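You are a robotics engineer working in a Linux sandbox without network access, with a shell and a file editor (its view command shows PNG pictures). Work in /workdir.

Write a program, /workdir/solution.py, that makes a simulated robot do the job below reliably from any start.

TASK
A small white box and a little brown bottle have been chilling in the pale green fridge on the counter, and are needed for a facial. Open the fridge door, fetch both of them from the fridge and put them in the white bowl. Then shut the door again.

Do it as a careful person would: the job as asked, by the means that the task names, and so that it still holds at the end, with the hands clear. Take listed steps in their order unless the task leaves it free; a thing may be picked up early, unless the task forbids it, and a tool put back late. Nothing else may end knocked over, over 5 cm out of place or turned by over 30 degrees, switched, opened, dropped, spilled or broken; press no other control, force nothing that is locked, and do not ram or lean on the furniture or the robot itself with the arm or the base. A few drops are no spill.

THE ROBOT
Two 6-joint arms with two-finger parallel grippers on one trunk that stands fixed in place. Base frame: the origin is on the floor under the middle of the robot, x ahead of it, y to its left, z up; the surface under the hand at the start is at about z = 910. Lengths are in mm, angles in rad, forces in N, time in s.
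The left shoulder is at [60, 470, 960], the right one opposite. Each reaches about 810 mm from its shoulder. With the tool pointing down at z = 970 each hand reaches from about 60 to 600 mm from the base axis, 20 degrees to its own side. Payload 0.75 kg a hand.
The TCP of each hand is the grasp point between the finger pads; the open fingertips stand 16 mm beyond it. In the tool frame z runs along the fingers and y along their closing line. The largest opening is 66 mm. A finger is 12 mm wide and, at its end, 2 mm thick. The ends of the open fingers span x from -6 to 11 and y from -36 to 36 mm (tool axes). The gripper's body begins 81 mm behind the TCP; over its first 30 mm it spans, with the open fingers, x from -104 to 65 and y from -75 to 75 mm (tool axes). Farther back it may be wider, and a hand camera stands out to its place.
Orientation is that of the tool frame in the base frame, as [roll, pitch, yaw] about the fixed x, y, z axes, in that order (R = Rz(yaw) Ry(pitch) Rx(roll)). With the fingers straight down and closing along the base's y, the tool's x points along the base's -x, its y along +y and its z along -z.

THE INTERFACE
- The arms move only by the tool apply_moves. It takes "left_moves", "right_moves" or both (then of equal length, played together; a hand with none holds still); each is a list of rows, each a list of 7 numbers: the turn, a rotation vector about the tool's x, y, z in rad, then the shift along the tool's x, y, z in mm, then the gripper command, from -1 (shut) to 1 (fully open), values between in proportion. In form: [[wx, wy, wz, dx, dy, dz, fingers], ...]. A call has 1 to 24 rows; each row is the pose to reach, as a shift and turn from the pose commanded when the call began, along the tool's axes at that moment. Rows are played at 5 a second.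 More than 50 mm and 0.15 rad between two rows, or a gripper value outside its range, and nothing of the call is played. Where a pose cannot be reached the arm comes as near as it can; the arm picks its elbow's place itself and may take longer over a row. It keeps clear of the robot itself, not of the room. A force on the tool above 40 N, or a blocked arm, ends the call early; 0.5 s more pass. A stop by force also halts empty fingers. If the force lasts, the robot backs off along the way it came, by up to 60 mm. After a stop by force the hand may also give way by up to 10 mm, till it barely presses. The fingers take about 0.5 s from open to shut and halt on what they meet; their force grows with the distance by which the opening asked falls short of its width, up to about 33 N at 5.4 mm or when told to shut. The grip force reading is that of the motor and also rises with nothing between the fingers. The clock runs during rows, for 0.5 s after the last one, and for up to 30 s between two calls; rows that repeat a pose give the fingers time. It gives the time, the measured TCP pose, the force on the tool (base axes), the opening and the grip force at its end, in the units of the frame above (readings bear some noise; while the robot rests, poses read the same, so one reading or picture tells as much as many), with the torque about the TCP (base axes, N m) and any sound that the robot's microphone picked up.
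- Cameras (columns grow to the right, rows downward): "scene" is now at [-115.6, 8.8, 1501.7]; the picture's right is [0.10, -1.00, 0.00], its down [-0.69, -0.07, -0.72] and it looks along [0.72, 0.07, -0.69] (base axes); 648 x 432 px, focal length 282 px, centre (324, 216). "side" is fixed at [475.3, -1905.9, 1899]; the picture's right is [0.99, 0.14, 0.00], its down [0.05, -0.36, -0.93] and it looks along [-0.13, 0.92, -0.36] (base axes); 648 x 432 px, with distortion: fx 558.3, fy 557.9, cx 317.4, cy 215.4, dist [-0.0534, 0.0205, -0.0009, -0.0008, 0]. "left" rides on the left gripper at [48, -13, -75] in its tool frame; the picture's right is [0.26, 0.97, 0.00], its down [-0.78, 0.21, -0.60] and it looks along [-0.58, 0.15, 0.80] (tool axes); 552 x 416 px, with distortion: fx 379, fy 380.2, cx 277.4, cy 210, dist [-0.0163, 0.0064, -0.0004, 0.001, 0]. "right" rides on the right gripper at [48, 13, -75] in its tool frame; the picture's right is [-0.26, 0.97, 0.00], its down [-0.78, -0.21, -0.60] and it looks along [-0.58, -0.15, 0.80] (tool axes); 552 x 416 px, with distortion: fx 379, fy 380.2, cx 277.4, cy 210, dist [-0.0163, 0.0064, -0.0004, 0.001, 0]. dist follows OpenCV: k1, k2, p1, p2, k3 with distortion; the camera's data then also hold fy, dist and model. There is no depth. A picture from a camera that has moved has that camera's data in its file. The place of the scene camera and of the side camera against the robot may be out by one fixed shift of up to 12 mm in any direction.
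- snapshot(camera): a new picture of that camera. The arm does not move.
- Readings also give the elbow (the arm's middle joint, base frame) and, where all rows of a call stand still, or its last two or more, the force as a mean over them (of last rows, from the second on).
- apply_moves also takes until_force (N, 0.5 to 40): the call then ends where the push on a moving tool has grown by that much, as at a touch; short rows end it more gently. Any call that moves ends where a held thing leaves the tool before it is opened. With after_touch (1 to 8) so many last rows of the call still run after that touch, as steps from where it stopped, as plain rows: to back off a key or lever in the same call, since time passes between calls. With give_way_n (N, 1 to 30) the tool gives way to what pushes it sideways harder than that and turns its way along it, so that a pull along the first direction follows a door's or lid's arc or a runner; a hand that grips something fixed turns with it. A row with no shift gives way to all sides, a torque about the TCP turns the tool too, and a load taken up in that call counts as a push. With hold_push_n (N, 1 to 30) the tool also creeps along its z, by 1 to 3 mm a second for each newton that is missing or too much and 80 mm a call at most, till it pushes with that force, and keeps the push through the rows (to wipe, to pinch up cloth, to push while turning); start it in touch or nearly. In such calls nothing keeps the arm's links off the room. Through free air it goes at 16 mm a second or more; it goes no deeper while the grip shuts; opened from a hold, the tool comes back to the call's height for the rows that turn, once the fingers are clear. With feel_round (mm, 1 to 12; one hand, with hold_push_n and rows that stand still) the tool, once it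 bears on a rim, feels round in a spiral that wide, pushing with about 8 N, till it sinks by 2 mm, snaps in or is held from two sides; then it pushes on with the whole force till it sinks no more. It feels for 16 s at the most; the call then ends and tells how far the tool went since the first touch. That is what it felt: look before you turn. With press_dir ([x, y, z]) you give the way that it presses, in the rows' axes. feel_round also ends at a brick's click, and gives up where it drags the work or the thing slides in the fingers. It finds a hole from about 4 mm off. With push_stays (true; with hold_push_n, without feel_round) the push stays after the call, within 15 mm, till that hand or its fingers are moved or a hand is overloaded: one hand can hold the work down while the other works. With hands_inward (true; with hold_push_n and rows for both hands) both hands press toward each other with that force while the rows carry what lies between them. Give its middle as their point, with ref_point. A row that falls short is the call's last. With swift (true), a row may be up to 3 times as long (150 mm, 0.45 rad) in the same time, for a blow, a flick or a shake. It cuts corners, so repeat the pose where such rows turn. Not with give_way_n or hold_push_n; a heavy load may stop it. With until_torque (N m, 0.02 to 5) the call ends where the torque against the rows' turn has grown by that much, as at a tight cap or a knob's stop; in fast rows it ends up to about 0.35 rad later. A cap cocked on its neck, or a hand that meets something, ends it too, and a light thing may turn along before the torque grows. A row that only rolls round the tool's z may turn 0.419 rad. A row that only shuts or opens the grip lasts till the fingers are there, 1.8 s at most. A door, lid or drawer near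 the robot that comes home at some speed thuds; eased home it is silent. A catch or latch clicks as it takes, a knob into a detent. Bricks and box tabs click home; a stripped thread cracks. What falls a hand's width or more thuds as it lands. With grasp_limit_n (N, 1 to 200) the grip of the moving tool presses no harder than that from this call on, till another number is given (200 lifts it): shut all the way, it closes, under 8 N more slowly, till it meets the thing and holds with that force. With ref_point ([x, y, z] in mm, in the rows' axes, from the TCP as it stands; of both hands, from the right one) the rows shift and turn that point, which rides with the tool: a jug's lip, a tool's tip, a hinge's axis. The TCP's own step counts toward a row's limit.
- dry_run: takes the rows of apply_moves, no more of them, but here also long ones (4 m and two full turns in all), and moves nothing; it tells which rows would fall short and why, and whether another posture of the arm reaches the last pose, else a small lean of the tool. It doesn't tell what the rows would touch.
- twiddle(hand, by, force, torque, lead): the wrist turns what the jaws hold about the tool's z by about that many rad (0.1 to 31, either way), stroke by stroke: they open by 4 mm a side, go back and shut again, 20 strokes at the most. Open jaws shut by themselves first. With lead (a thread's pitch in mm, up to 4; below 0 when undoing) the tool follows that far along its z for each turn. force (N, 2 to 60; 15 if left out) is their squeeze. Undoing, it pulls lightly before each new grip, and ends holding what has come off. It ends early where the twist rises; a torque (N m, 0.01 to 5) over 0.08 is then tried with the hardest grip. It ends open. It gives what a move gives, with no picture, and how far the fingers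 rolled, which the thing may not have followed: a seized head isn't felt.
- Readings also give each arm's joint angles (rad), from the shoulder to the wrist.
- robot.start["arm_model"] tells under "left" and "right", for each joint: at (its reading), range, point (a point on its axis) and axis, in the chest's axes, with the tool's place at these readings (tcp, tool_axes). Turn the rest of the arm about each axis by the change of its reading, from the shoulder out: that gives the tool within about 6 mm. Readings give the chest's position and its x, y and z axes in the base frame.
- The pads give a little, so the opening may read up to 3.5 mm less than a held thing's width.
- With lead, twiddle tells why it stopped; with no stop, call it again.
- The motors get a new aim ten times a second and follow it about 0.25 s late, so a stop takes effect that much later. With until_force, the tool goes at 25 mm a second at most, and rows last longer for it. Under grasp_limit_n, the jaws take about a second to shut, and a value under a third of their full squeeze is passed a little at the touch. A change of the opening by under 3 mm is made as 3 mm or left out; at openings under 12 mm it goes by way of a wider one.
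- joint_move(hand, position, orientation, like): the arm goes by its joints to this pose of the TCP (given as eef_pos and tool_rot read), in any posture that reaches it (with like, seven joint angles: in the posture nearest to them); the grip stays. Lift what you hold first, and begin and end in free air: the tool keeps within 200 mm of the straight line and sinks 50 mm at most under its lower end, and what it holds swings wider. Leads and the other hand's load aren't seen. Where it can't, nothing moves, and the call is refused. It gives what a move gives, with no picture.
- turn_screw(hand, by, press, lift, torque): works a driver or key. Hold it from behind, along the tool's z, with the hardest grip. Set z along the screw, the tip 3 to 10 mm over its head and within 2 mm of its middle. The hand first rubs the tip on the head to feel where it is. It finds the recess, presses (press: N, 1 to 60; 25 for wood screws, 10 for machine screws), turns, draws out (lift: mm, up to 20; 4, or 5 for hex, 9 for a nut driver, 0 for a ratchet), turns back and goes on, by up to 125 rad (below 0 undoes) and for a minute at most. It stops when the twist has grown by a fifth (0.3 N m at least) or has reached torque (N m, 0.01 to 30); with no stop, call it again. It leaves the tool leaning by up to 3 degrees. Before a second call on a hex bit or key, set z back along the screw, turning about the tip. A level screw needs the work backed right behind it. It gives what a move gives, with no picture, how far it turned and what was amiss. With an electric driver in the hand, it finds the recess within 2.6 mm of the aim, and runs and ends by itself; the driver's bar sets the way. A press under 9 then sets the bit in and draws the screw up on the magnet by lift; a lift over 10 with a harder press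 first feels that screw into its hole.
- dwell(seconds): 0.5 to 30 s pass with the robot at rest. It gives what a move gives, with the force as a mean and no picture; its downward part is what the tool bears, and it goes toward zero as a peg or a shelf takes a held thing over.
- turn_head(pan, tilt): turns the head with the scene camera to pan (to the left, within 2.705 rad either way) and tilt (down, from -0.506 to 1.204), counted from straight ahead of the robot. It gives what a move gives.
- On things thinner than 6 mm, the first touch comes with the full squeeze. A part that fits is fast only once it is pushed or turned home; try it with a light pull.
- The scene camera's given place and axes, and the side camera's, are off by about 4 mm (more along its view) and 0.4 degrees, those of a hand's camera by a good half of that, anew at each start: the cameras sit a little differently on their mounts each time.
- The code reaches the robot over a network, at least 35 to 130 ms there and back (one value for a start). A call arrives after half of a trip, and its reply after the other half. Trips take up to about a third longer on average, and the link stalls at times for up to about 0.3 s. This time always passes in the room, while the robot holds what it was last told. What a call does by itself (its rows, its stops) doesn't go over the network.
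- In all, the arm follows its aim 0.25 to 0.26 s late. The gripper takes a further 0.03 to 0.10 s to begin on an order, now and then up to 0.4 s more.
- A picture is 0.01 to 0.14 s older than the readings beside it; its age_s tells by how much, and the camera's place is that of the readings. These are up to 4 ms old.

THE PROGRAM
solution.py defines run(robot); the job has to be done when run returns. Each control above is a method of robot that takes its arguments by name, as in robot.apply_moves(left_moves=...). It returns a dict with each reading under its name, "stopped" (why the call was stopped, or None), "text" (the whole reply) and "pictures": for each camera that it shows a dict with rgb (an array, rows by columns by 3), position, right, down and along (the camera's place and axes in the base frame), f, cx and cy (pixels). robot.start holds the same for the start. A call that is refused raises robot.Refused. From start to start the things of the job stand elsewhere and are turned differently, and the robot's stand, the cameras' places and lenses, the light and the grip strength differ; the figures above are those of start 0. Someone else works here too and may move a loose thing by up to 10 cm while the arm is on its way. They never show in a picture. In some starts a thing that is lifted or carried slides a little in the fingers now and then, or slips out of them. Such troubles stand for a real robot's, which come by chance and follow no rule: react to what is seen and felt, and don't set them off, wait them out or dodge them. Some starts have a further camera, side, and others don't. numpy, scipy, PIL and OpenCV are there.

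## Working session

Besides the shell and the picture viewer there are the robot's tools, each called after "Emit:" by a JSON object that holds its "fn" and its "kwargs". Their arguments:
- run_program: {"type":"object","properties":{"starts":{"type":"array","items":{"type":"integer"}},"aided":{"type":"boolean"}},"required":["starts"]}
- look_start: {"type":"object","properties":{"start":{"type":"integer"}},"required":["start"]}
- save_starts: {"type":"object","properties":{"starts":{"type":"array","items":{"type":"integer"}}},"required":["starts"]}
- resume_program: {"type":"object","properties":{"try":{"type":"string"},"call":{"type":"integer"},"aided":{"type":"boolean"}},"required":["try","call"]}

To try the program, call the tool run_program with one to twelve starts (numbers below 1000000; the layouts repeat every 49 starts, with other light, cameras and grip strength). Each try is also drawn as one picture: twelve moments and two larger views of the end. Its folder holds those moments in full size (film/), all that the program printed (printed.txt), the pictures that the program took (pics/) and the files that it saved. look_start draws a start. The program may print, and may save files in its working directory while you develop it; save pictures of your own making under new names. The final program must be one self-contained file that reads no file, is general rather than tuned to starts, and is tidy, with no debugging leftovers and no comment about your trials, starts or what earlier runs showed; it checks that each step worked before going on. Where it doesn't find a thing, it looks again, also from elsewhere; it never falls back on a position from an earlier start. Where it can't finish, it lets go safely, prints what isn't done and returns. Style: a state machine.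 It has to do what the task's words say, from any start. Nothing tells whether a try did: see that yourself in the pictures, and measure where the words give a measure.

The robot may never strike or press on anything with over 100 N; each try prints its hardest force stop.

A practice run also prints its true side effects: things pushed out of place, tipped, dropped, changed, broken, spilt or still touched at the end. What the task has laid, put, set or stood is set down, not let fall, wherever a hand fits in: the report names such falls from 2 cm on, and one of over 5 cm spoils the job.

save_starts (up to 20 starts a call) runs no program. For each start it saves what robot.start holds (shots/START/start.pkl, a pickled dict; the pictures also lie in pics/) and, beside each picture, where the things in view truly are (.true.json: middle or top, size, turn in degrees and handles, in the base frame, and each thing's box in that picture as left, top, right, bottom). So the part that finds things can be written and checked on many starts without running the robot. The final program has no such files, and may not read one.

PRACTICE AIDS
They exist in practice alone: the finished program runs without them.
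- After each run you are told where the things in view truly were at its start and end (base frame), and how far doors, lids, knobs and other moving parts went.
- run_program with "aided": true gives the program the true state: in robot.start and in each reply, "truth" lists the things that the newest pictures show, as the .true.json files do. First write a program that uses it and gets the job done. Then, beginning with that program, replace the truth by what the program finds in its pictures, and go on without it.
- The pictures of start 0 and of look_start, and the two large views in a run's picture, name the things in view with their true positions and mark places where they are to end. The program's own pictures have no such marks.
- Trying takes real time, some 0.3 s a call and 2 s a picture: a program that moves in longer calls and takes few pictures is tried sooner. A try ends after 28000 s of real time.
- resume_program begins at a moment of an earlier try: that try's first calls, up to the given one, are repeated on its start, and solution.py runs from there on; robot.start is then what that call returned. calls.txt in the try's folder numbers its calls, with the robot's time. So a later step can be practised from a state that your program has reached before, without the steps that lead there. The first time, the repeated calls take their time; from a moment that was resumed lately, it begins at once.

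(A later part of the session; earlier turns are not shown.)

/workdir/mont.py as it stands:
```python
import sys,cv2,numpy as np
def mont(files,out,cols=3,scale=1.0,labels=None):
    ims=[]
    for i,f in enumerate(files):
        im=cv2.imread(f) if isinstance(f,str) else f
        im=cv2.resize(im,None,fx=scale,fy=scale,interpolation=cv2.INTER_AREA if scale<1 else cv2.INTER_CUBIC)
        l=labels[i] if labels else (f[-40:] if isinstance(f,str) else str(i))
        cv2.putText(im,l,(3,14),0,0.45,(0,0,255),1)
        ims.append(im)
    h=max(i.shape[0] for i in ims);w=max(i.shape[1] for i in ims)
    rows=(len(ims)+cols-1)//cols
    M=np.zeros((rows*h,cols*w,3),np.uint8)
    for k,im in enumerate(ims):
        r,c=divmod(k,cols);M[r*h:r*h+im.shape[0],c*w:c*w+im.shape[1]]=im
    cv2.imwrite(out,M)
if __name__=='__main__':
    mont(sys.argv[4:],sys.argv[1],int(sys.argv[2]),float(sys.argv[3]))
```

View /workdir/m.png

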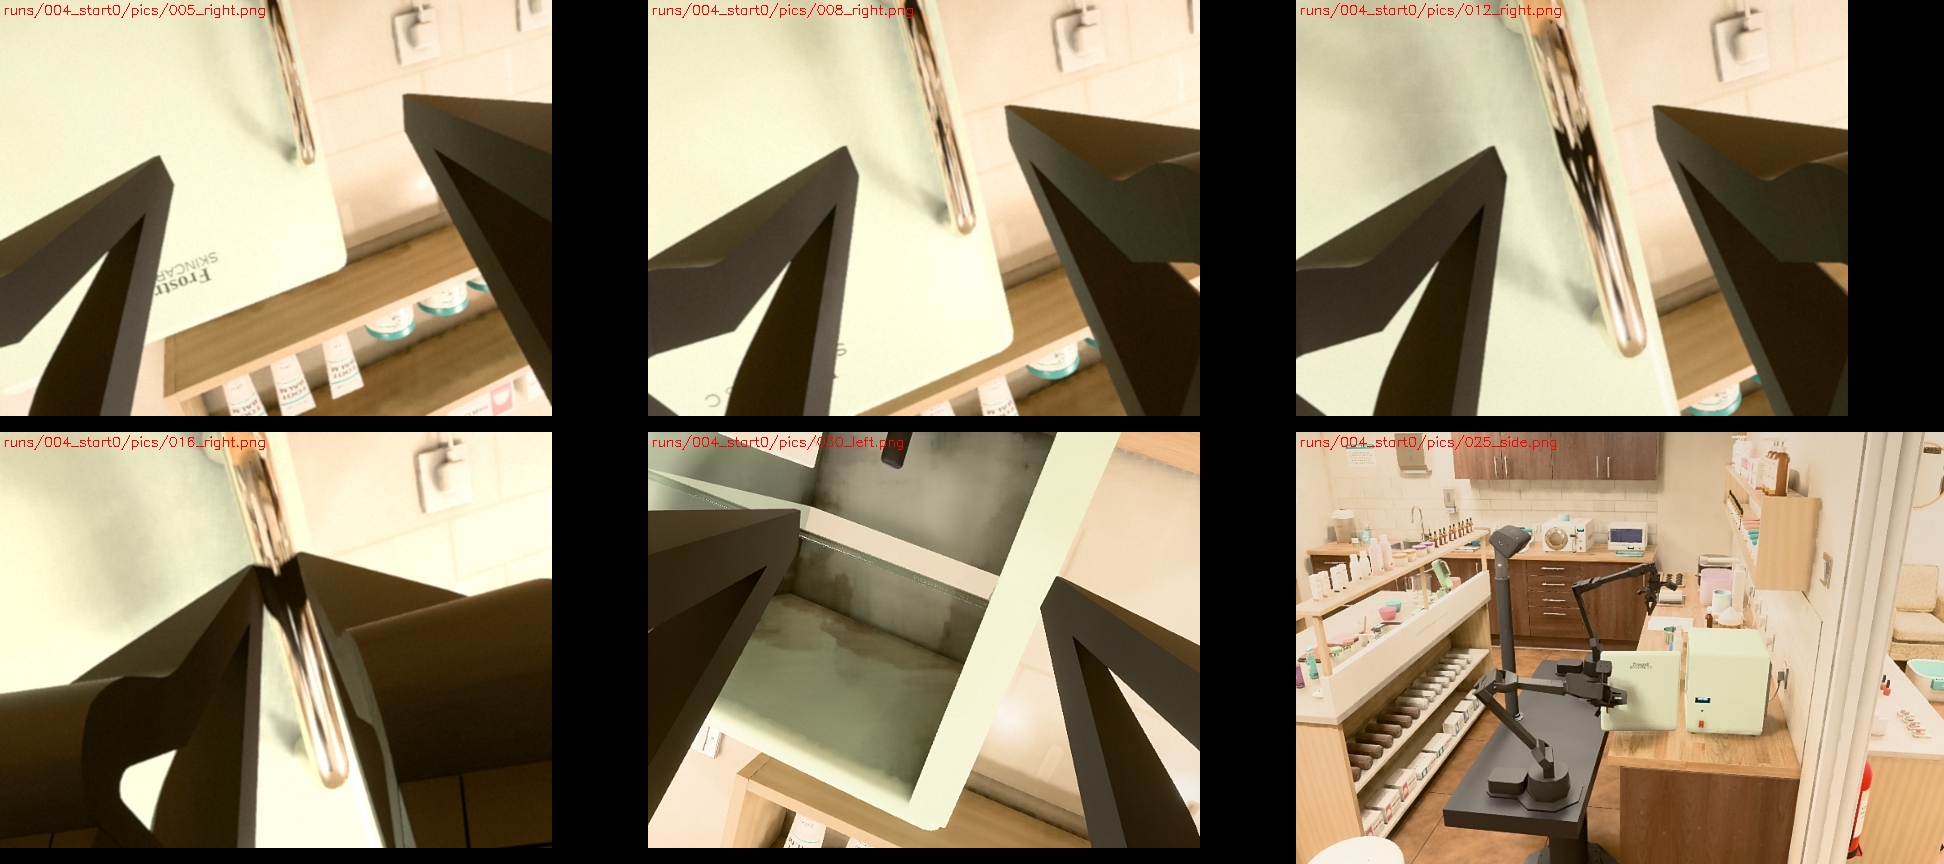

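View /workdir/m2.png

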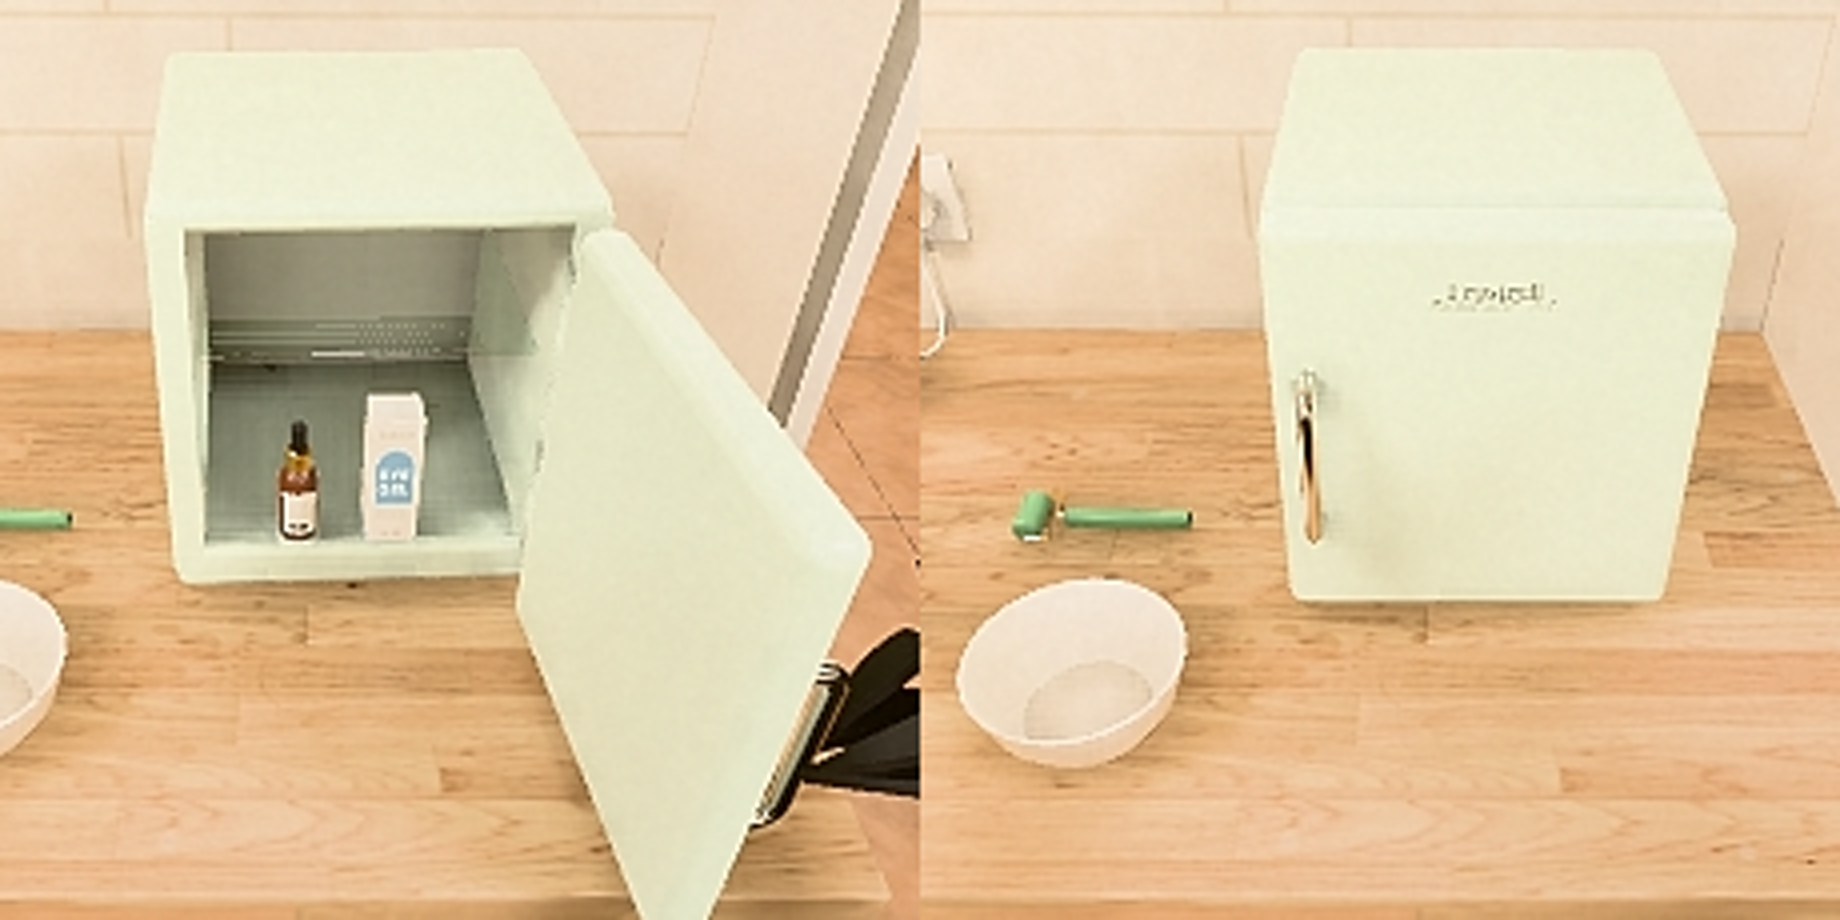

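```bash
cd /workdir; cat > lib1.py <<'E'
import numpy as np, pickle, time
from scipy.spatial.transform import Rotation as Rot
SIDE={'left':1,'right':-1}
L1=np.hypot(60,300);A1=np.arctan2(60,300);L2=300.;L3=200.
def rz(a): c,s=np.cos(a),np.sin(a);return np.array([[c,-s,0],[s,c,0],[0,0,1.]])
def ry(a): c,s=np.cos(a),np.sin(a);return np.array([[c,0,s],[0,1,0],[-s,0,c]])
def tool(az,pitch,roll=0.):
    return rz(np.radians(az))@ry(np.radians(90+pitch))@rz(np.radians(roll))
def V(*a): return np.array(a,float)
def shoulder(h): return np.array([60.,470.*SIDE[h],960.])
def reach(h,p,R): return np.linalg.norm(p-R[:,2]*L3-shoulder(h))
np.set_printoptions(precision=1,suppress=True,linewidth=200)
LOG=[]
def log(*a):
    with open('log.txt','a') as f: print(*a,file=f)
class Arm:
    def __init__(s,robot,h):
        s.robot=robot;s.h=h;s.note(robot.start);s.p=s.mp.copy();s.R=s.mR.copy();s.g=1.
        s.bias=V(0,0,0);s.gp=s.p.copy();s.gR=s.R.copy()
    def note(s,r):
        s.r=r;h=s.h
        s.mp=np.array(r[h+'_eef_pos']);s.mR=Rot.from_euler('xyz',r[h+'_tool_rot']).as_matrix()
    def show(s,tag):
        r=s.r;h=s.h
        extra=[l for l in r['text'].split('\n') if not l.startswith(('left','right','chest','head','time_s','truth'))]
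        log(tag,h[0],'t',r['time_s'],'goal',s.gp,'err',s.mp-s.gp,'sag',s.mp-s.p,'rot',np.degrees(Rot.from_matrix(s.mR@s.R.T).as_rotvec()),'F',r[h+'_contact_force'],'w',r[h+'_grip_width'],'gf',r[h+'_finger_force'],'q',np.round(r[h+'_joint angles'],2).tolist(),r['stopped'] or '',*extra)
    def jump(s,p,R,**k):
        r=s.robot.joint_move(hand=s.h,position=list(map(float,p+s.bias)),orientation=list(map(float,Rot.from_matrix(R).as_euler('xyz'))),**k)
        s.gp=np.array(p,float);s.p=p+s.bias;s.R=R;s.note(r);s.show('jump');return r
    def path(s,poses,step=30,ang=0.12,g=None,hold=0,tag='move',**k):
        if g is not None: s.g=g
        pts=[];p0,R0=s.p,s.R
        for p,R in poses:
            p=np.array(p,float)+s.bias;w=Rot.from_matrix(R0.T@R).as_rotvec()
            n=max(1,int(np.ceil(max(np.linalg.norm(p-p0)/step,np.linalg.norm(w)/ang))))
            for i in range(1,n+1): pts.append((p0+(p-p0)*i/n,R0@Rot.from_rotvec(w*i/n).as_matrix()))
            p0,R0=p,R
        pts+=[pts[-1]]*hold
        while pts:
            ch,pts=pts[:24],pts[24:]
            rows=[[*map(float,Rot.from_matrix(s.R.T@R).as_rotvec()),*map(float,s.R.T@(p-s.p)),float(s.g)] for p,R in ch]
            r=s.robot.apply_moves(**{s.h+'_moves':rows},**k)
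            s.p,s.R=ch[-1];s.gp=s.p-s.bias;s.note(r);s.show(tag)
            if r['stopped']:
                s.p=s.mp+s.bias;s.gp=s.mp.copy()
                break
        return r
    def to(s,p,R=None,**k): return s.path([(p,s.R if R is None else R)],**k)
    def settle(s,tol=2.5,n=3):
        for i in range(n):
            e=s.gp-s.mp
            if np.linalg.norm(e)<tol: break
            s.bias=s.bias+e*0.8;s.to(s.gp,hold=1,tag='settle')
    def grip(s,g,**k): return s.to(s.gp,g=g,tag='grip',**k)
def snap(robot,cam,tag):
    r=robot.snapshot(camera=cam)
    LOG.append((tag,cam,{k:v for k,v in r.items()}));pickle.dump(LOG,open('log.pkl','wb'))
    for x in r.get('truth',[]):
        if x['name'] in ('skincare fridge door','skincare fridge','eye gel box','lavender oil bottle','manicure soak bowl'):
            TR[x['name'].split()[-1]]=x
    log('  snap',cam,tag,*['%s %s %s %s |'%(k,x['centre'],x.get('yaw',x.get('now')),x.get('tilt','')) for k,x in TR.items()])
    return r
TR={}
E
cat > e2.py <<'E'
def opening(w): return w/33-1
def run(robot):
    L=Arm(robot,'left');R=Arm(robot,'right')
    for A in (L,R):
        A.bias=V(0,0,6)
        A.to(V(260,SIDE[A.h]*450,1200),tool(0,75),step=45)
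    robot.turn_head(pan=0.12,tilt=0.7)
    snap(robot,'scene','clear')
    def door():
        d=TR['door'];return V(*d['pivot']),V(*d['handles'][0]),d['now']
    def take(A,az,pitch):
        piv,h,a=door();T=tool(az,pitch);h=h-V(0,0,0)
        A.path([(h-T[:,2]*130+V(0,0,40),T),(h-T[:,2]*70,T)],step=40,hold=1,g=opening(44));A.settle()
        snap(robot,A.h,'handle70')
        A.to(h-T[:,2]*3,T,step=15,hold=1);A.settle()
        snap(robot,A.h,'handle3')
        A.grip(-1,hold=3)
    def swing(A,a1,az0,az1,p0,p1,step=25):
        piv,h,a0=door();q=A.gp.copy()
        A.path([(piv+rz(np.radians((a1-a0)*t))@(q-piv),tool(az0+(az1-az0)*t,p0+(p1-p0)*t)) for t in np.linspace(0,1,int(abs(a1-a0)/2.5)+1)[1:]],step=step,tag='swing')
        snap(robot,'scene','door%d'%a1)
    piv,h,a=door()
    if reach('right',h,tool(22,15))<570:
        take(R,22,15);swing(R,12,22,28,15,16);az,p=28,16
    else:
        take(L,-10,15);swing(L,12,-10,-5,15,15);swing(L,30,-5,5,15,15)
        L.grip(opening(44),hold=2);L.to(L.gp-L.R[:,2]*60);L.path([(L.gp+V(0,60,80),tool(0,30)),(V(260,450,1200),tool(0,75))],step=45)
        snap(robot,'scene','ajar')
        take(R,42,18);az,p=42,18
    swing(R,60,az,62,p,30);swing(R,100,62,85,30,38)
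    for n in ('bottle','box'):
        c=V(*TR[n]['centre']);c[2]=958+(45 if n=='bottle' else 65)
        for az in range(-5,-60,-5):
            T=tool(az,25)
            if reach('left',c,T)<590: break
        f=rz(np.radians(az))[:,0]
        log(n,'az',az,reach('left',c,T))
        if n=='bottle': L.path([(c-f*130+V(0,40,110),T)],step=45,g=1)
        L.to(c-f*110+V(0,0,30),T,hold=1);L.settle();snap(robot,'left',n+'110')
        L.to(c-f*70+V(0,0,15),T,hold=1);L.settle();snap(robot,'left',n+'70')
        L.to(c-f*110+V(0,0,30),T)
    snap(robot,'scene','pre')
    try: snap(robot,'side','pre')
    except robot.Refused: pass
E
cat lib1.py e2.py > solution.py
```

```text
(no output)
```

Emit:
{"fn": "run_program", "kwargs": {"starts": [10,26,29,1,19,15], "aided": true}}

```text
start 10: the program ran to its end; ended at 45 s after 37 calls; force stops 1, the hardest at 40 N; side effects: mini fridge door is still touched; picture: runs/005_start10/film.png
truly, at the start (base frame, mm): skincare fridge door middle [463.0, -149.0, 1070.0], turned to 0.0 degrees (shut 0.0, open 115.0); manicure soak bowl middle [345.0, 131.0, 938.0], turned 146.0 degrees; almond oil bottle middle [430.0, 510.0, 979.0], turned -90.0 degrees; coconut oil bottle middle [430.0, 410.0, 979.0], turned -90.0 degrees; cooling globe middle [400.0, 310.0, 972.0], turned 90.0 degrees; teal wax pot middle [400.0, 630.0, 954.0], turned 90.0 degrees; skincare fridge power switch middle [530.0, -289.0, 960.0], turned to -10.0 degrees (shut -10.0, open 10.0); cooling globe middle [520.0, 310.0, 972.0], turned 90.0 degrees; skincare fridge middle [620.0, -150.0, 1065.0], turned -90.0 degrees; massage oil warmer power switch middle [626.0, 455.0, 945.0], turned to -10.0 degrees (shut -10.0,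 open 10.0); massage oil warmer middle [680.0, 450.0, 965.0], turned -90.0 degrees
truly, at the end (base frame, mm): skincare fridge door middle [359.0, -425.0, 1070.0], turned to 107.8 degrees (shut 0.0, open 115.0); lavender oil bottle middle [451.0, -167.0, 1005.0], turned 110.0 degrees; manicure soak bowl middle [345.0, 131.0, 938.0], turned 146.0 degrees; eye gel box middle [475.0, -228.0, 1010.0], turned 111.0 degrees; skincare fridge middle [580.0, -166.0, 1065.0], turned -69.0 degrees; skincare fridge power switch middle [547.0, -328.0, 960.0], turned to -10.0 degrees (shut -10.0, open 10.0); jade roller middle [550.0, 133.0, 918.0], turned -180.0 degrees; jade roller stone middle [550.0, 195.0, 921.0], turned to 1.6 degrees (shut 0.0, open 360.0); cooling globe middle [400.0, 310.0, 972.0], turned 90.0 degrees; skincare fridge cord middle [776.0, -28.0, 940.0]
truly, parts that move: skincare fridge door turns from 0 (shut) to 115 (open) degrees: 0 at the start, 0 to 115 on the way, 107.8 at the end; skincare fridge power switch turns from -10 (shut) to 10 (open) degrees: -10 at the start, -10 to -10 on the way, -10 at the end; massage oil warmer power switch turns from -10 (shut) to 10 (open) degrees: -10 at the start, -10 to -10 on the way, -10 at the end; jade roller stone turns from 0 (shut) to 360 (open) degrees: 1.6 at the start, 1.6 to 1.6 on the way, 1.6 at the end

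start 26: the program ran to its end; ended at 48 s after 44 calls; force stops 0; side effects: soak bowl was pushed out of place; mini fridge door is still touched; picture: runs/005_start26/film.png
truly, at the start (base frame, mm): skincare fridge door middle [563.0, 51.0, 1070.0], turned to 0.0 degrees (shut 0.0, open 115.0); manicure soak bowl middle [487.0, 214.0, 938.0], turned 103.0 degrees; cooling globe middle [500.0, 510.0, 972.0], turned 90.0 degrees
truly, at the end (base frame, mm): skincare fridge door middle [417.0, -98.0, 1070.0], turned to 102.0 degrees (shut 0.0, open 115.0); lavender oil bottle middle [600.0, 95.0, 1005.0], turned 90.0 degrees; manicure soak bowl middle [440.0, 236.0, 938.0], turned 69.0 degrees; eye gel box middle [600.0, 30.0, 1010.0], turned 90.0 degrees; skincare fridge middle [720.0, 50.0, 1065.0], turned -90.0 degrees; jade roller middle [650.0, 333.0, 918.0], turned 180.0 degrees; jade roller stone middle [650.0, 395.0, 921.0], turned to 1.6 degrees (shut 0.0, open 360.0); skincare fridge cord middle [890.0, 155.0, 938.0]
truly, parts that move: skincare fridge door turns from 0 (shut) to 115 (open) degrees: 0 at the start, 0 to 102 on the way, 102 at the end; jade roller stone turns from 0 (shut) to 360 (open) degrees: 1.6 at the start, 1.6 to 1.6 on the way, 1.6 at the end

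start 29: the program crashed; ended at 24 s after 22 calls; force stops 0; side effects: none; picture: runs/005_start29/film.png
truly, at the start (base frame, mm): skincare fridge door middle [513.0, -99.0, 1070.0], turned to 0.0 degrees (shut 0.0, open 115.0); manicure soak bowl middle [405.0, 193.0, 938.0], turned -114.0 degrees; coconut oil bottle middle [480.0, 460.0, 979.0], turned -90.0 degrees; almond oil bottle middle [480.0, 560.0, 979.0], turned -90.0 degrees; cooling globe middle [450.0, 360.0, 972.0], turned 90.0 degrees; teal wax pot middle [450.0, 680.0, 954.0], turned 90.0 degrees; cooling globe middle [570.0, 360.0, 972.0], turned 90.0 degrees; skincare fridge middle [670.0, -100.0, 1065.0], turned -90.0 degrees; massage oil warmer power switch middle [676.0, 505.0, 945.0], turned to -10.0 degrees (shut -10.0, open 10.0); jade roller stone middle [600.0, 245.0, 921.0], turned to 1.6 degrees (shut 0.0, open 360.0)
truly, at the end (base frame, mm): skincare fridge door middle [525.0, -73.0, 1070.0], turned to 0.0 degrees (shut 0.0, open 115.0); manicure soak bowl middle [405.0, 193.0, 938.0], turned -114.0 degrees; coconut oil bottle middle [480.0, 460.0, 979.0], turned -90.0 degrees; skincare fridge middle [681.0, -91.0, 1065.0], turned -96.0 degrees; cooling globe middle [450.0, 360.0, 972.0], turned 90.0 degrees; almond oil bottle middle [480.0, 560.0, 979.0], turned -90.0 degrees; teal wax pot middle [450.0, 680.0, 954.0], turned 90.0 degrees; jade roller middle [600.0, 183.0, 918.0], turned 180.0 degrees; cooling globe middle [570.0, 360.0, 972.0], turned 90.0 degrees
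truly, parts that move: skincare fridge door turns from 0 (shut) to 115 (open) degrees: 0 at the start, 0 to 0 on the way, 0 at the end; massage oil warmer power switch turns from -10 (shut) to 10 (open) degrees: -10 at the start, -10 to -10 on the way, -10 at the end; jade roller stone turns from 0 (shut) to 360 (open) degrees: 1.6 at the start, 1.6 to 1.6 on the way, 1.6 at the end
Traceback (most recent call last):
  File "solution.py", line 95, in run
    c=V(*TR[n]['centre']);c[2]=958+(45 if n=='bottle' else 65)
         ~~^^^
KeyError: 'bottle'

start 1: the program ran to its end; ended at 49 s after 44 calls; force stops 0; side effects: mini fridge door is still touched; picture: runs/005_start1/film.png
truly, at the start (base frame, mm): skincare fridge door middle [513.0, 1.0, 1070.0], turned to 0.0 degrees (shut 0.0, open 115.0); manicure soak bowl middle [487.0, 298.0, 938.0], turned -177.0 degrees
truly, at the end (base frame, mm): skincare fridge door middle [367.0, -148.0, 1070.0], turned to 101.8 degrees (shut 0.0, open 115.0); lavender oil bottle middle [550.0, 44.0, 1005.0], turned 90.0 degrees; manicure soak bowl middle [487.0, 298.0, 938.0], turned -177.0 degrees; eye gel box middle [550.0, -21.0, 1010.0], turned 90.0 degrees; skincare fridge middle [670.0, 0.0, 1065.0], turned -90.0 degrees; jade roller middle [600.0, 283.0, 918.0], turned 180.0 degrees; jade roller stone middle [600.0, 345.0, 921.0], turned to 1.6 degrees (shut 0.0, open 360.0); skincare fridge cord middle [843.0, 105.0, 938.0]
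truly, parts that move: skincare fridge door turns from 0 (shut) to 115 (open) degrees: 0 at the start, 0 to 101.8 on the way, 101.8 at the end; jade roller stone turns from 0 (shut) to 360 (open) degrees: 1.6 at the start, 1.6 to 1.6 on the way, 1.6 at the end

start 19: the program ran to its end; ended at 51 s after 45 calls; force stops 0; side effects: mini fridge door is still touched; picture: runs/005_start19/film.png
truly, at the start (base frame, mm): skincare fridge door middle [463.0, 51.0, 1070.0], turned to 0.0 degrees (shut 0.0, open 115.0); manicure soak bowl middle [385.0, 372.0, 938.0], turned 128.0 degrees; skincare fridge middle [620.0, 50.0, 1065.0], turned -90.0 degrees; jade roller middle [550.0, 333.0, 918.0], turned 180.0 degrees; cooling globe middle [400.0, 510.0, 972.0], turned 90.0 degrees; jade roller stone middle [550.0, 395.0, 921.0], turned to 1.6 degrees (shut 0.0, open 360.0)
truly, at the end (base frame, mm): skincare fridge door middle [317.0, -95.0, 1070.0], turned to 101.0 degrees (shut 0.0, open 115.0); lavender oil bottle middle [500.0, 95.0, 1005.0], turned 90.0 degrees; manicure soak bowl middle [385.0, 372.0, 938.0], turned 128.0 degrees; eye gel box middle [500.0, 30.0, 1010.0], turned 90.0 degrees; skincare fridge middle [620.0, 50.0, 1065.0], turned -90.0 degrees; jade roller middle [550.0, 333.0, 918.0], turned 180.0 degrees; jade roller stone middle [550.0, 395.0, 921.0], turned to 1.6 degrees (shut 0.0, open 360.0)
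truly, parts that move: skincare fridge door turns from 0 (shut) to 115 (open) degrees: 0 at the start, 0 to 101 on the way, 101 at the end; jade roller stone turns from 0 (shut) to 360 (open) degrees: 1.6 at the start, 1.6 to 1.6 on the way, 1.6 at the end

start 15: the program ran to its end; ended at 46 s after 39 calls; force stops 1, the hardest at 40 N; side effects: mini fridge was pushed out of place; mini fridge door is still touched; picture: runs/005_start15/film.png
truly, at the start (base frame, mm): skincare fridge door middle [513.0, -49.0, 1070.0], turned to 0.0 degrees (shut 0.0, open 115.0); manicure soak bowl middle [378.0, 132.0, 938.0], turned 133.0 degrees; coconut oil bottle middle [480.0, 510.0, 979.0], turned -90.0 degrees; cooling globe middle [450.0, 410.0, 972.0], turned 90.0 degrees; almond oil bottle middle [480.0, 610.0, 979.0], turned -90.0 degrees; cooling globe middle [570.0, 410.0, 972.0], turned 90.0 degrees; teal wax pot middle [450.0, 730.0, 954.0], turned 90.0 degrees; skincare fridge power switch middle [580.0, -189.0, 960.0], turned to -10.0 degrees (shut -10.0, open 10.0); jade roller stone middle [600.0, 295.0, 921.0], turned to 1.6 degrees (shut 0.0, open 360.0); skincare fridge middle [670.0, -50.0, 1065.0], turned -90.0 degrees; massage oil warmer power switch middle [676.0, 555.0, 945.0], turned to -10.0 degrees (shut -10.0, open 10.0)
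truly, at the end (base frame, mm): skincare fridge door middle [405.0, -305.0, 1070.0], turned to 96.8 degrees (shut 0.0, open 115.0); lavender oil bottle middle [433.0, -49.0, 1005.0], turned 130.0 degrees; manicure soak bowl middle [377.0, 134.0, 938.0], turned 134.0 degrees; eye gel box middle [474.0, -99.0, 1010.0], turned 130.0 degrees; skincare fridge middle [555.0, -8.0, 1065.0], turned -51.0 degrees; skincare fridge power switch middle [573.0, -173.0, 960.0], turned to -10.0 degrees (shut -10.0, open 10.0); jade roller middle [597.0, 239.0, 918.0], turned 177.0 degrees
truly, parts that move: skincare fridge door turns from 0 (shut) to 115 (open) degrees: 0 at the start, 0 to 97.9 on the way, 96.8 at the end; skincare fridge power switch turns from -10 (shut) to 10 (open) degrees: -10 at the start, -10 to -10 on the way, -10 at the end; jade roller stone turns from 0 (shut) to 360 (open) degrees: 1.6 at the start, 1.6 to 29.5 on the way, 29.5 at the end; massage oil warmer power switch turns from -10 (shut) to 10 (open) degrees: -10 at the start, -10 to -10 on the way, -10 at the end
```

```bash
cd /workdir; for s in 10 15 29; do echo == $s; grep -v settle runs/005_start$s/log.txt | sed -n '3,18p' | cut -c1-250; done; for s in 1 26; do echo == $s; grep -v settle runs/005_start$s/log.txt | sed -n '7,14p' | cut -c1-250; done
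```

```text
== 10
  snap scene clear door [463.0, -149.0, 1070.0] 0.0  | bowl [345.0, 131.0, 938.0] 146.0 0 |
move r t 7.3 goal [ 359.3  -65.3 1083.1] err [-3.4 -3.1  5. ] sag [-3.4 -3.1 -1. ] rot [-0.3 -0.1 -0.1] F [-7.7, -14.4, -2.2] w 44.1 gf 0.1 q [1.23, 0.05, 0.0, 1.92, -1.58, 0.81, 1.87] 
  snap right handle70 door [463.0, -149.0, 1070.0] 0.0  | bowl [345.0, 131.0, 938.0] 146.0 0 | fridge [620.0, -150.0, 1065.0] -90.0 0 |
move r t 10.2 goal [ 419.3  -41.1 1065.8] err [-2.6 -0.1  1.9] sag [-5.3 -2.6 -0.1] rot [ 0.   0.1 -0.2] F [-18.2, -22.1, -0.3] w 44.4 gf 2.1 q [1.11, 0.22, 0.0, 1.76, -1.64, 0.7, 1.9] 
  snap right handle3 door [463.0, -147.0, 1070.0] -0.0  | bowl [345.0, 131.0, 938.0] 146.0 0 | fridge [620.0, -149.0, 1065.0] -90.0 0 |
grip r t 15.1 goal [ 419.3  -41.1 1065.8] err [-2.7  8.5 -0.4] sag [-11.2   7.8   2. ] rot [0.5 0.1 1.3] F [-9.6, -3.5, 3.7] w 9.0 gf 29.1 q [1.11, 0.24, 0.0, 1.75, -1.67, 0.68, 1.92] 
swing r t 16.5 goal [ 370.3  -52.7 1065.8] err [17.5  0.3 -0.5] sag [ 9.  -0.4  1.9] rot [ 0.3 -0.6 -1.2] F [19.4, 24.2, 5.3] w 9.0 gf 29.0 q [1.13, 0.12, 0.0, 1.9, -1.73, 0.65, 1.98] 
  snap scene door12 door [450.0, -161.0, 1070.0] 0.1  | bowl [345.0, 131.0, 938.0] 146.0 0 | fridge [606.0, -142.0, 1065.0] -82.0 0 |
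swing r t 21.8 goal [ 202.9 -246.7 1065.8] err [14.1 -0.3  3.6] sag [ 5.6 -1.   6. ] rot [-0.1 -2.4 -0.6] F [12.2, 10.8, 8.7] w 9.3 gf 29.4 q [0.79, -0.9, 0.0, 2.56, 0.5, 0.48, -0.62] 
  snap scene door60 door [334.0, -256.0, 1070.0] 32.6  | bowl [345.0, 131.0, 938.0] 146.0 0 | fridge [515.0, -113.0, 1065.0] -55.0 0 | bottle [390.0, -145.0, 1004.0] 124.0 0 | box [428.0, -198.0, 1010.0] 125.0 0 |
swing r t 27.3 goal [ 272.  -505.7 1065.8] err [ 8.6  5.5 -4.8] sag [ 0.1  4.8 -2.4] rot [ 1.1 -1.   0.2] F [-2.5, 19.0, -8.4] w 8.4 gf 29.3 q [-0.76, -0.23, 0.0, 2.1, 0.74, 1.86, -2.22] 
swing r t 28.3 goal [ 289.6 -521.2 1065.8] err [ 8.1  6.  -4.9] sag [-0.4  5.3 -2.5] rot [ 1.2 -0.5  0.2] F [-5.2, 18.7, -6.6] w 8.4 gf 28.6 q [-0.74, -0.15, 0.0, 2.0, 0.73, 1.87, -2.23] 
  snap scene door100 door [341.0, -413.0, 1070.0] 107.0  | bowl [345.0, 131.0, 938.0] 146.0 0 | fridge [515.0, -113.0, 1065.0] -55.0 0 | bottle [385.0, -143.0, 1005.0] 121.0 0 | box [420.0, -199.0, 1010.0] 122.0 0 |
bottle az -20 586.3373096062054
move l t 31.5 goal [ 262.8  -58.5 1113. ] err [-0.4  2.4 -1.8] sag [-0.4  2.4 -7.8] rot [1.4 0.1 0.4] F [-1.0, 19.1, -5.8] w 66.0 gf 0.0 q [1.5, 0.39, 0.0, 1.24, -1.11, 1.18, 1.42] 
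move l t 33.1 goal [ 281.6 -105.4 1033. ] err [-1.1  1.6 -3.2] sag [-1.1  1.6 -9.2] rot [ 1.4 -0.  -0. ] F [-3.1, 21.0, -1.4] w 66.0 gf 0.0 q [1.47, 0.61, 0.0, 1.14, -1.16, 1.1, 1.53] 
== 15
  snap scene clear door [513.0, -49.0, 1070.0] 0.0  | bowl [378.0, 132.0, 938.0] 133.0 0 |
move r t 8.3 goal [ 409.3   34.7 1083.1] err [-2.3 -1.8  7.5] sag [-2.3 -1.8  1.5] rot [-0.1  0.1 -0. ] F [-7.9, -17.1, -2.3] w 44.0 gf 0.1 q [1.2, 0.4, 0.0, 1.41, -1.43, 0.79, 1.64] 
  snap right handle70 door [513.0, -49.0, 1070.0] 0.0  | bowl [378.0, 132.0, 938.0] 133.0 0 | fridge [670.0, -50.0, 1065.0] -90.0 0 |
move r t 11.1 goal [ 469.3   58.9 1065.8] err [ 0.3 -0.   1. ] sag [-1.6 -1.4  1. ] rot [ 0.2  0.1 -0. ] F [-11.7, -20.8, -2.9] w 44.0 gf 0.1 q [1.1, 0.59, 0.0, 1.17, -1.38, 0.7, 1.56] 
  snap right handle3 door [513.0, -49.0, 1070.0] 0.0  | bowl [378.0, 132.0, 938.0] 133.0 0 | fridge [670.0, -50.0, 1065.0] -90.0 0 |
grip r t 12.8 goal [ 469.3   58.9 1065.8] err [ 9.4 -8.   1.1] sag [ 7.5 -9.4  1.1] rot [-0.2  0.  -1.3] F [-7.0, -16.8, 1.4] w 11.6 gf 33.2 q [1.09, 0.59, 0.0, 1.17, -1.39, 0.71, 1.55] 
swing r t 14.2 goal [ 419.9   47.3 1065.8] err [ 27.  -12.2   2.4] sag [ 25.2 -13.6   2.4] rot [-0.3 -1.1 -2.8] F [24.2, 21.8, 6.2] w 11.6 gf 32.7 q [1.11, 0.46, 0.0, 1.4, -1.5, 0.65, 1.67] 
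  snap scene door12 door [496.0, -54.0, 1070.0] 0.1  | bowl [378.0, 132.0, 938.0] 133.0 0 | fridge [652.0, -33.0, 1065.0] -82.0 0 |
swing r t 19.4 goal [ 258.1 -140.5 1065.8] err [ -6.    8.1 -10.3] sag [ -7.9   6.7 -10.3] rot [-1.6  0.7  1.4] F [0.9, 18.0, -4.8] w 11.6 gf 33.1 q [1.01, -0.41, 0.0, 2.31, 0.35, 0.24, -0.39] 
  snap scene door60 door [370.0, -138.0, 1070.0] 23.6  | bowl [377.0, 134.0, 938.0] 134.0 0 | fridge [534.0, -5.0, 1065.0] -52.0 0 | bottle [412.0, -42.0, 1005.0] 128.0 0 | box [452.0, -94.0, 1010.0] 128.0 0 |
swing r t 24.9 goal [ 309.4 -372.3 1065.8] err [-8.   1.   0.8] sag [-9.9 -0.4  0.8] rot [0.8 0.6 0. ] F [-24.7, -4.3, 2.1] w 11.6 gf 33.4 q [-0.28, -0.41, 0.0, 2.24, 0.94, 1.52, -1.83] 
swing r t 26.6 goal [ 357.4 -411.6 1065.8] err [-5.6 -4.7  1. ] sag [-7.5 -6.1  1. ] rot [ 0.4  0.8 -1.4] F [-20.9, -8.6, 6.3] w 11.6 gf 33.3 q [-0.36, -0.18, 0.0, 2.01, 0.87, 1.61, -1.92] 
  snap scene door100 door [400.0, -307.0, 1070.0] 95.5  | bowl [377.0, 134.0, 938.0] 134.0 0 | fridge [534.0, -5.0, 1065.0] -52.0 0 | bottle [421.0, -53.0, 1004.0] 131.0 0 | box [464.0, -102.0, 1010.0] 132.0 0 |
bottle az -5 553.2363868364281
move l t 29.5 goal [ 291.5   -1.7 1113. ] err [-2.3  4.5 -3. ] sag [-2.3  4.5 -9. ] rot [1.3 0.2 0.1] F [-2.2, 19.0, -5.7] w 65.9 gf 0.1 q [1.46, 0.35, 0.0, 1.31, -1.14, 1.37, 1.55] 
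move l t 31.0 goal [ 311.4  -43.4 1033. ] err [-3.4  1.8 -1.3] sag [-3.4  1.8 -7.3] rot [ 1.2 -0.  -0.1] F [-3.3, 21.8, -1.9] w 65.9 gf 0.1 q [1.44, 0.56, 0.0, 1.24, -1.17, 1.29, 1.66] 
== 29
  snap scene clear door [513.0, -99.0, 1070.0] 0.0  | bowl [405.0, 193.0, 938.0] -114.0 0 |
move r t 7.9 goal [ 409.3  -15.3 1083.1] err [-4.1 -0.9  7. ] sag [-4.1 -0.9  1. ] rot [-0.2  0.3 -0.3] F [-8.3, -15.1, -2.5] w 44.0 gf 0.1 q [1.16, 0.25, 0.0, 1.63, -1.51, 0.75, 1.74] 
  snap right handle70 door [513.0, -99.0, 1070.0] 0.0  | bowl [405.0, 193.0, 938.0] -114.0 0 | fridge [670.0, -100.0, 1065.0] -90.0 0 |
move r t 12.6 goal [ 469.3    8.9 1065.8] err [-13.    5.8   2.1] sag [-16.1   5.    7.4] rot [0.7 0.4 0.5] F [-28.7, -24.7, 2.5] w 44.5 gf 2.6 q [1.08, 0.43, 0.0, 1.44, -1.52, 0.66, 1.74] 
  snap right handle3 door [521.0, -79.0, 1070.0] -0.0  | bowl [405.0, 193.0, 938.0] -114.0 0 | fridge [677.0, -93.0, 1065.0] -95.0 0 |
grip r t 17.0 goal [ 469.3    8.9 1065.8] err [ 6.2 -0.5 -0.8] sag [-21.6  21.    8.3] rot [ 0.4 -0.3  2.9] F [-11.8, 5.7, 4.5] w 0.0 gf 25.7 q [1.03, 0.43, 0.0, 1.46, -1.59, 0.57, 1.76] 
swing r t 18.4 goal [ 424.4   -1.6 1065.8] err [ 32.7 -19.6 -24.3] sag [  4.9   1.9 -15.2] rot [-1.3  0.8 -0.4] F [10.8, 17.0, -2.0] w 0.0 gf 25.4 q [1.01, 0.33, 0.0, 1.66, -1.71, 0.51, 1.89] 
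  snap scene door12 door [525.0, -73.0, 1070.0] 0.0  | bowl [405.0, 193.0, 938.0] -114.0 0 | fridge [681.0, -91.0, 1065.0] -96.0 0 |
swing r t 22.4 goal [ 286.8 -166.  1065.8] err [ 53.   50.2 -14.6] sag [25.2 71.7 -5.5] rot [  3.7  -2.7 -11.1] F [7.8, 13.8, -0.7] w 0.0 gf 25.8 q [0.92, -0.2, 0.0, 2.21, -1.47, 0.03, 1.47] 
  snap scene door60 door [525.0, -73.0, 1070.0] 0.0  | bowl [405.0, 193.0, 938.0] -114.0 0 | fridge [681.0, -91.0, 1065.0] -96.0 0 |
swing r t 23.2 goal [ 360.4 -367.4 1065.8] err [-21.3 248.7 -14.7] sag [-49.1 270.2  -5.6] rot [  8.3  -4.4 -24.9] F [8.3, 13.1, -0.1] w 0.0 gf 26.1 q [0.91, -0.21, 0.0, 2.22, -1.43, 0.02, 1.43] 
swing r t 23.9 goal [ 498.3 -417.4 1065.8] err [-159.2  297.1  -15.6] sag [-187.   318.6   -6.5] rot [ 11.6  -4.9 -34.2] F [8.6, 13.8, -0.2] w 0.0 gf 25.3 q [0.91, -0.21, 0.0, 2.22, -1.42, 0.02, 1.42] 
  snap scene door100 door [525.0, -73.0, 1070.0] 0.0  | bowl [405.0, 193.0, 938.0] -114.0 0 | fridge [681.0, -91.0, 1065.0] -96.0 0 |
== 1
  snap left handle3 door [513.0, 1.0, 1070.0] 0.0  | bowl [487.0, 298.0, 938.0] -177.0 0 | fridge [670.0, 0.0, 1065.0] -90.0 0 |
grip l t 13.9 goal [ 469.1  110.5 1065.8] err [ 2.1  2.7 -1.7] sag [-1.   4.3  0.6] rot [0.4 0.2 0.4] F [-10.4, 11.7, -0.3] w 11.7 gf 33.1 q [0.97, 0.21, 0.0, 1.79, -1.62, 0.77, 1.9] 
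swing l t 15.3 goal [ 419.4   98.8 1065.8] err [ 7.2  5.4 -1.1] sag [4.2 7.  1.2] rot [ 0.5 -0.2  0.5] F [-1.6, 8.9, 0.9] w 11.7 gf 33.1 q [1.11, 0.21, 0.0, 1.8, -1.54, 0.98, 1.91] 
  snap scene door12 door [488.0, 0.0, 1070.0] 10.4  | bowl [487.0, 298.0, 938.0] -177.0 0 | fridge [670.0, 0.0, 1065.0] -90.0 0 |
swing l t 17.3 goal [ 346.3   58.3 1065.8] err [ 4.2  6.2 -0.3] sag [1.2 7.8 2. ] rot [0.2 0.3 0.4] F [-7.1, 24.3, 0.2] w 11.7 gf 33.3 q [1.34, 0.33, 0.0, 1.6, -1.36, 1.35, 1.89] 
  snap scene door30 door [443.0, -12.0, 1070.0] 30.6  | bowl [487.0, 298.0, 938.0] -177.0 0 | fridge [670.0, 0.0, 1065.0] -90.0 0 |
grip l t 19.6 goal [ 346.3   58.3 1065.8] err [ 3.8  6.1 -0.2] sag [0.8 7.7 2.1] rot [0.3 0.3 0.5] F [1.1, 1.9, -1.0] w 43.7 gf 0.0 q [1.34, 0.33, 0.0, 1.6, -1.36, 1.36, 1.88] 
move l t 20.7 goal [ 288.6   53.3 1081.3] err [ 4.  -0.6 -8.7] sag [ 1.   1.  -6.4] rot [ 0.9  0.1 -0. ] F [0.9, 8.3, -6.3] w 43.7 gf 0.1 q [1.48, 0.33, 0.0, 1.58, -1.32, 1.48, 1.88] 
== 26
  snap left handle3 door [563.0, 51.0, 1070.0] 0.0  | bowl [487.0, 214.0, 938.0] 103.0 0 | fridge [720.0, 50.0, 1065.0] -90.0 0 |
grip l t 12.7 goal [ 519.1  160.5 1065.8] err [ 3.7  3.9 -0.8] sag [0.7 5.5 0.9] rot [-2.1  0.5  1.6] F [-13.0, 10.5, 0.7] w 10.1 gf 33.3 q [0.79, 0.19, 0.0, 1.81, -1.72, 0.62, 1.99] 
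swing l t 14.1 goal [ 469.4  148.8 1065.8] err [12.5  7.3 -1.5] sag [9.5 8.9 0.2] rot [-2.7  0.2  2. ] F [10.2, -3.8, 1.1] w 9.8 gf 33.1 q [0.92, 0.17, 0.0, 1.85, -1.62, 0.82, 1.99] 
  snap scene door12 door [539.0, 51.0, 1070.0] 10.0  | bowl [455.0, 227.0, 938.0] 86.0 0 | fridge [720.0, 50.0, 1065.0] -90.0 0 |
swing l t 16.3 goal [ 395.   107.2 1065.8] err [ 3.7  3.9 -3. ] sag [ 0.7  5.5 -1.3] rot [-2.4  0.2  1.2] F [-7.9, 18.7, 0.4] w 9.4 gf 32.8 q [1.2, 0.24, 0.0, 1.74, -1.42, 1.22, 1.96] 
  snap scene door30 door [489.0, 36.0, 1070.0] 32.6  | bowl [440.0, 236.0, 938.0] 69.0 0 | fridge [720.0, 50.0, 1065.0] -90.0 0 |
grip l t 17.7 goal [ 395.   107.2 1065.8] err [ 2.5  2.  -2. ] sag [-0.5  3.6 -0.3] rot [-0.1  0.2  0.3] F [-5.1, 10.6, -1.2] w 44.4 gf 0.1 q [1.2, 0.25, 0.0, 1.74, -1.42, 1.22, 1.92] 
move l t 18.9 goal [ 337.3  102.2 1081.3] err [  3.7  -5.5 -10.3] sag [ 0.8 -3.9 -8.7] rot [ 1.   0.2 -0.2] F [5.5, -16.8, -0.8] w 44.4 gf 0.0 q [1.35, 0.22, 0.0, 1.75, -1.38, 1.35, 1.91] 
```

```bash
cd /workdir; cat > lg.py <<'E'
import pickle,cv2,numpy as np,glob,sys
from mont import mont
def load(run): return pickle.load(open(run+'/log.pkl','rb'))
def pic(run,tag,cam=None):
    for t,c,r in load(run):
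        if t==tag and (cam is None or c==cam): return r['pictures'][c],r
    return None,None
def bgr(p): return np.ascontiguousarray(p['rgb'][...,::-1])
def sheet(runs,tags,out='m.png',scale=0.6,cols=None,crop=None):
    ims=[];lab=[]
    for t in tags:
        for r in runs:
            p,_=pic(r,*t.split(':'))
            im=bgr(p) if p else np.zeros((416,552,3),np.uint8)
            if crop: im=im[crop[1]:crop[3],crop[0]:crop[2]]
            ims.append(im);lab.append(r.split('_')[-1]+' '+t)
    mont(ims,out,cols or len(runs),scale,lab)
E
python3 -c "
from lg import *
sheet(['runs/005_start%d'%s for s in (10,15,29,1,26,19)],['handle70','handle3','bottle70','box70'],scale=0.58)"
```

```text
(no output)
```

View /workdir/m.png

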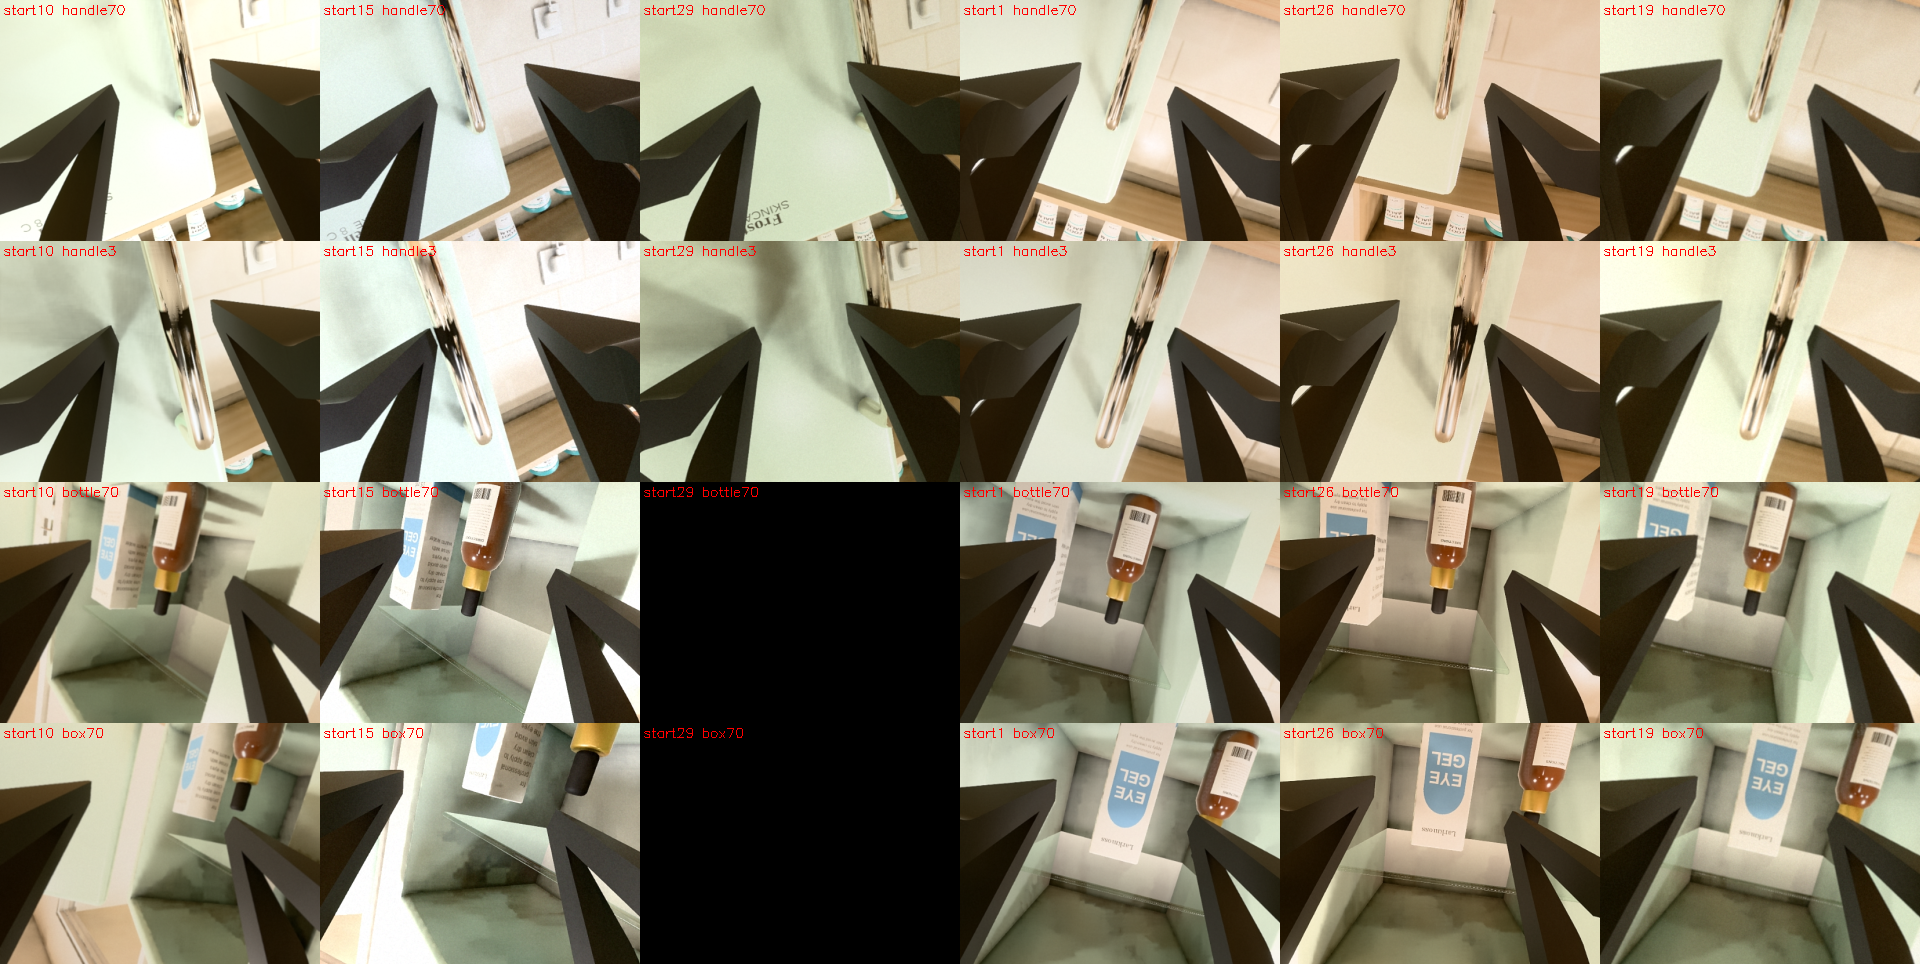

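```bash
cd /workdir; python3 -c "
from lg import *
ims=[bgr(pic('runs/005_start26',t)[0]) for t in ('bottle110','bottle70','box110')]
ims+=[bgr(pic('runs/005_start15',t)[0]) for t in ('bottle110',)]
a=bgr(pic('runs/005_start15','pre','side')[0]);ims.append(cv2.resize(a[170:308,250:434],None,fx=3,fy=3,interpolation=cv2.INTER_CUBIC))
a=bgr(pic('runs/005_start10','handle3','right')[0]);ims.append(a)
mont(ims,'m.png',3,1.15)
a=cv2.imread('shots/5/pics/000_scene.png');b=cv2.imread('shots/32/pics/000_side.png');c=cv2.imread('shots/32/pics/000_scene.png')
mont([cv2.resize(a[0:250,320:560],None,fx=3,fy=3,interpolation=cv2.INTER_CUBIC),cv2.resize(b[110:260,260:410],None,fx=5,fy=5,interpolation=cv2.INTER_CUBIC)],'m2.png',2)
"
```

```text
(no output)
```

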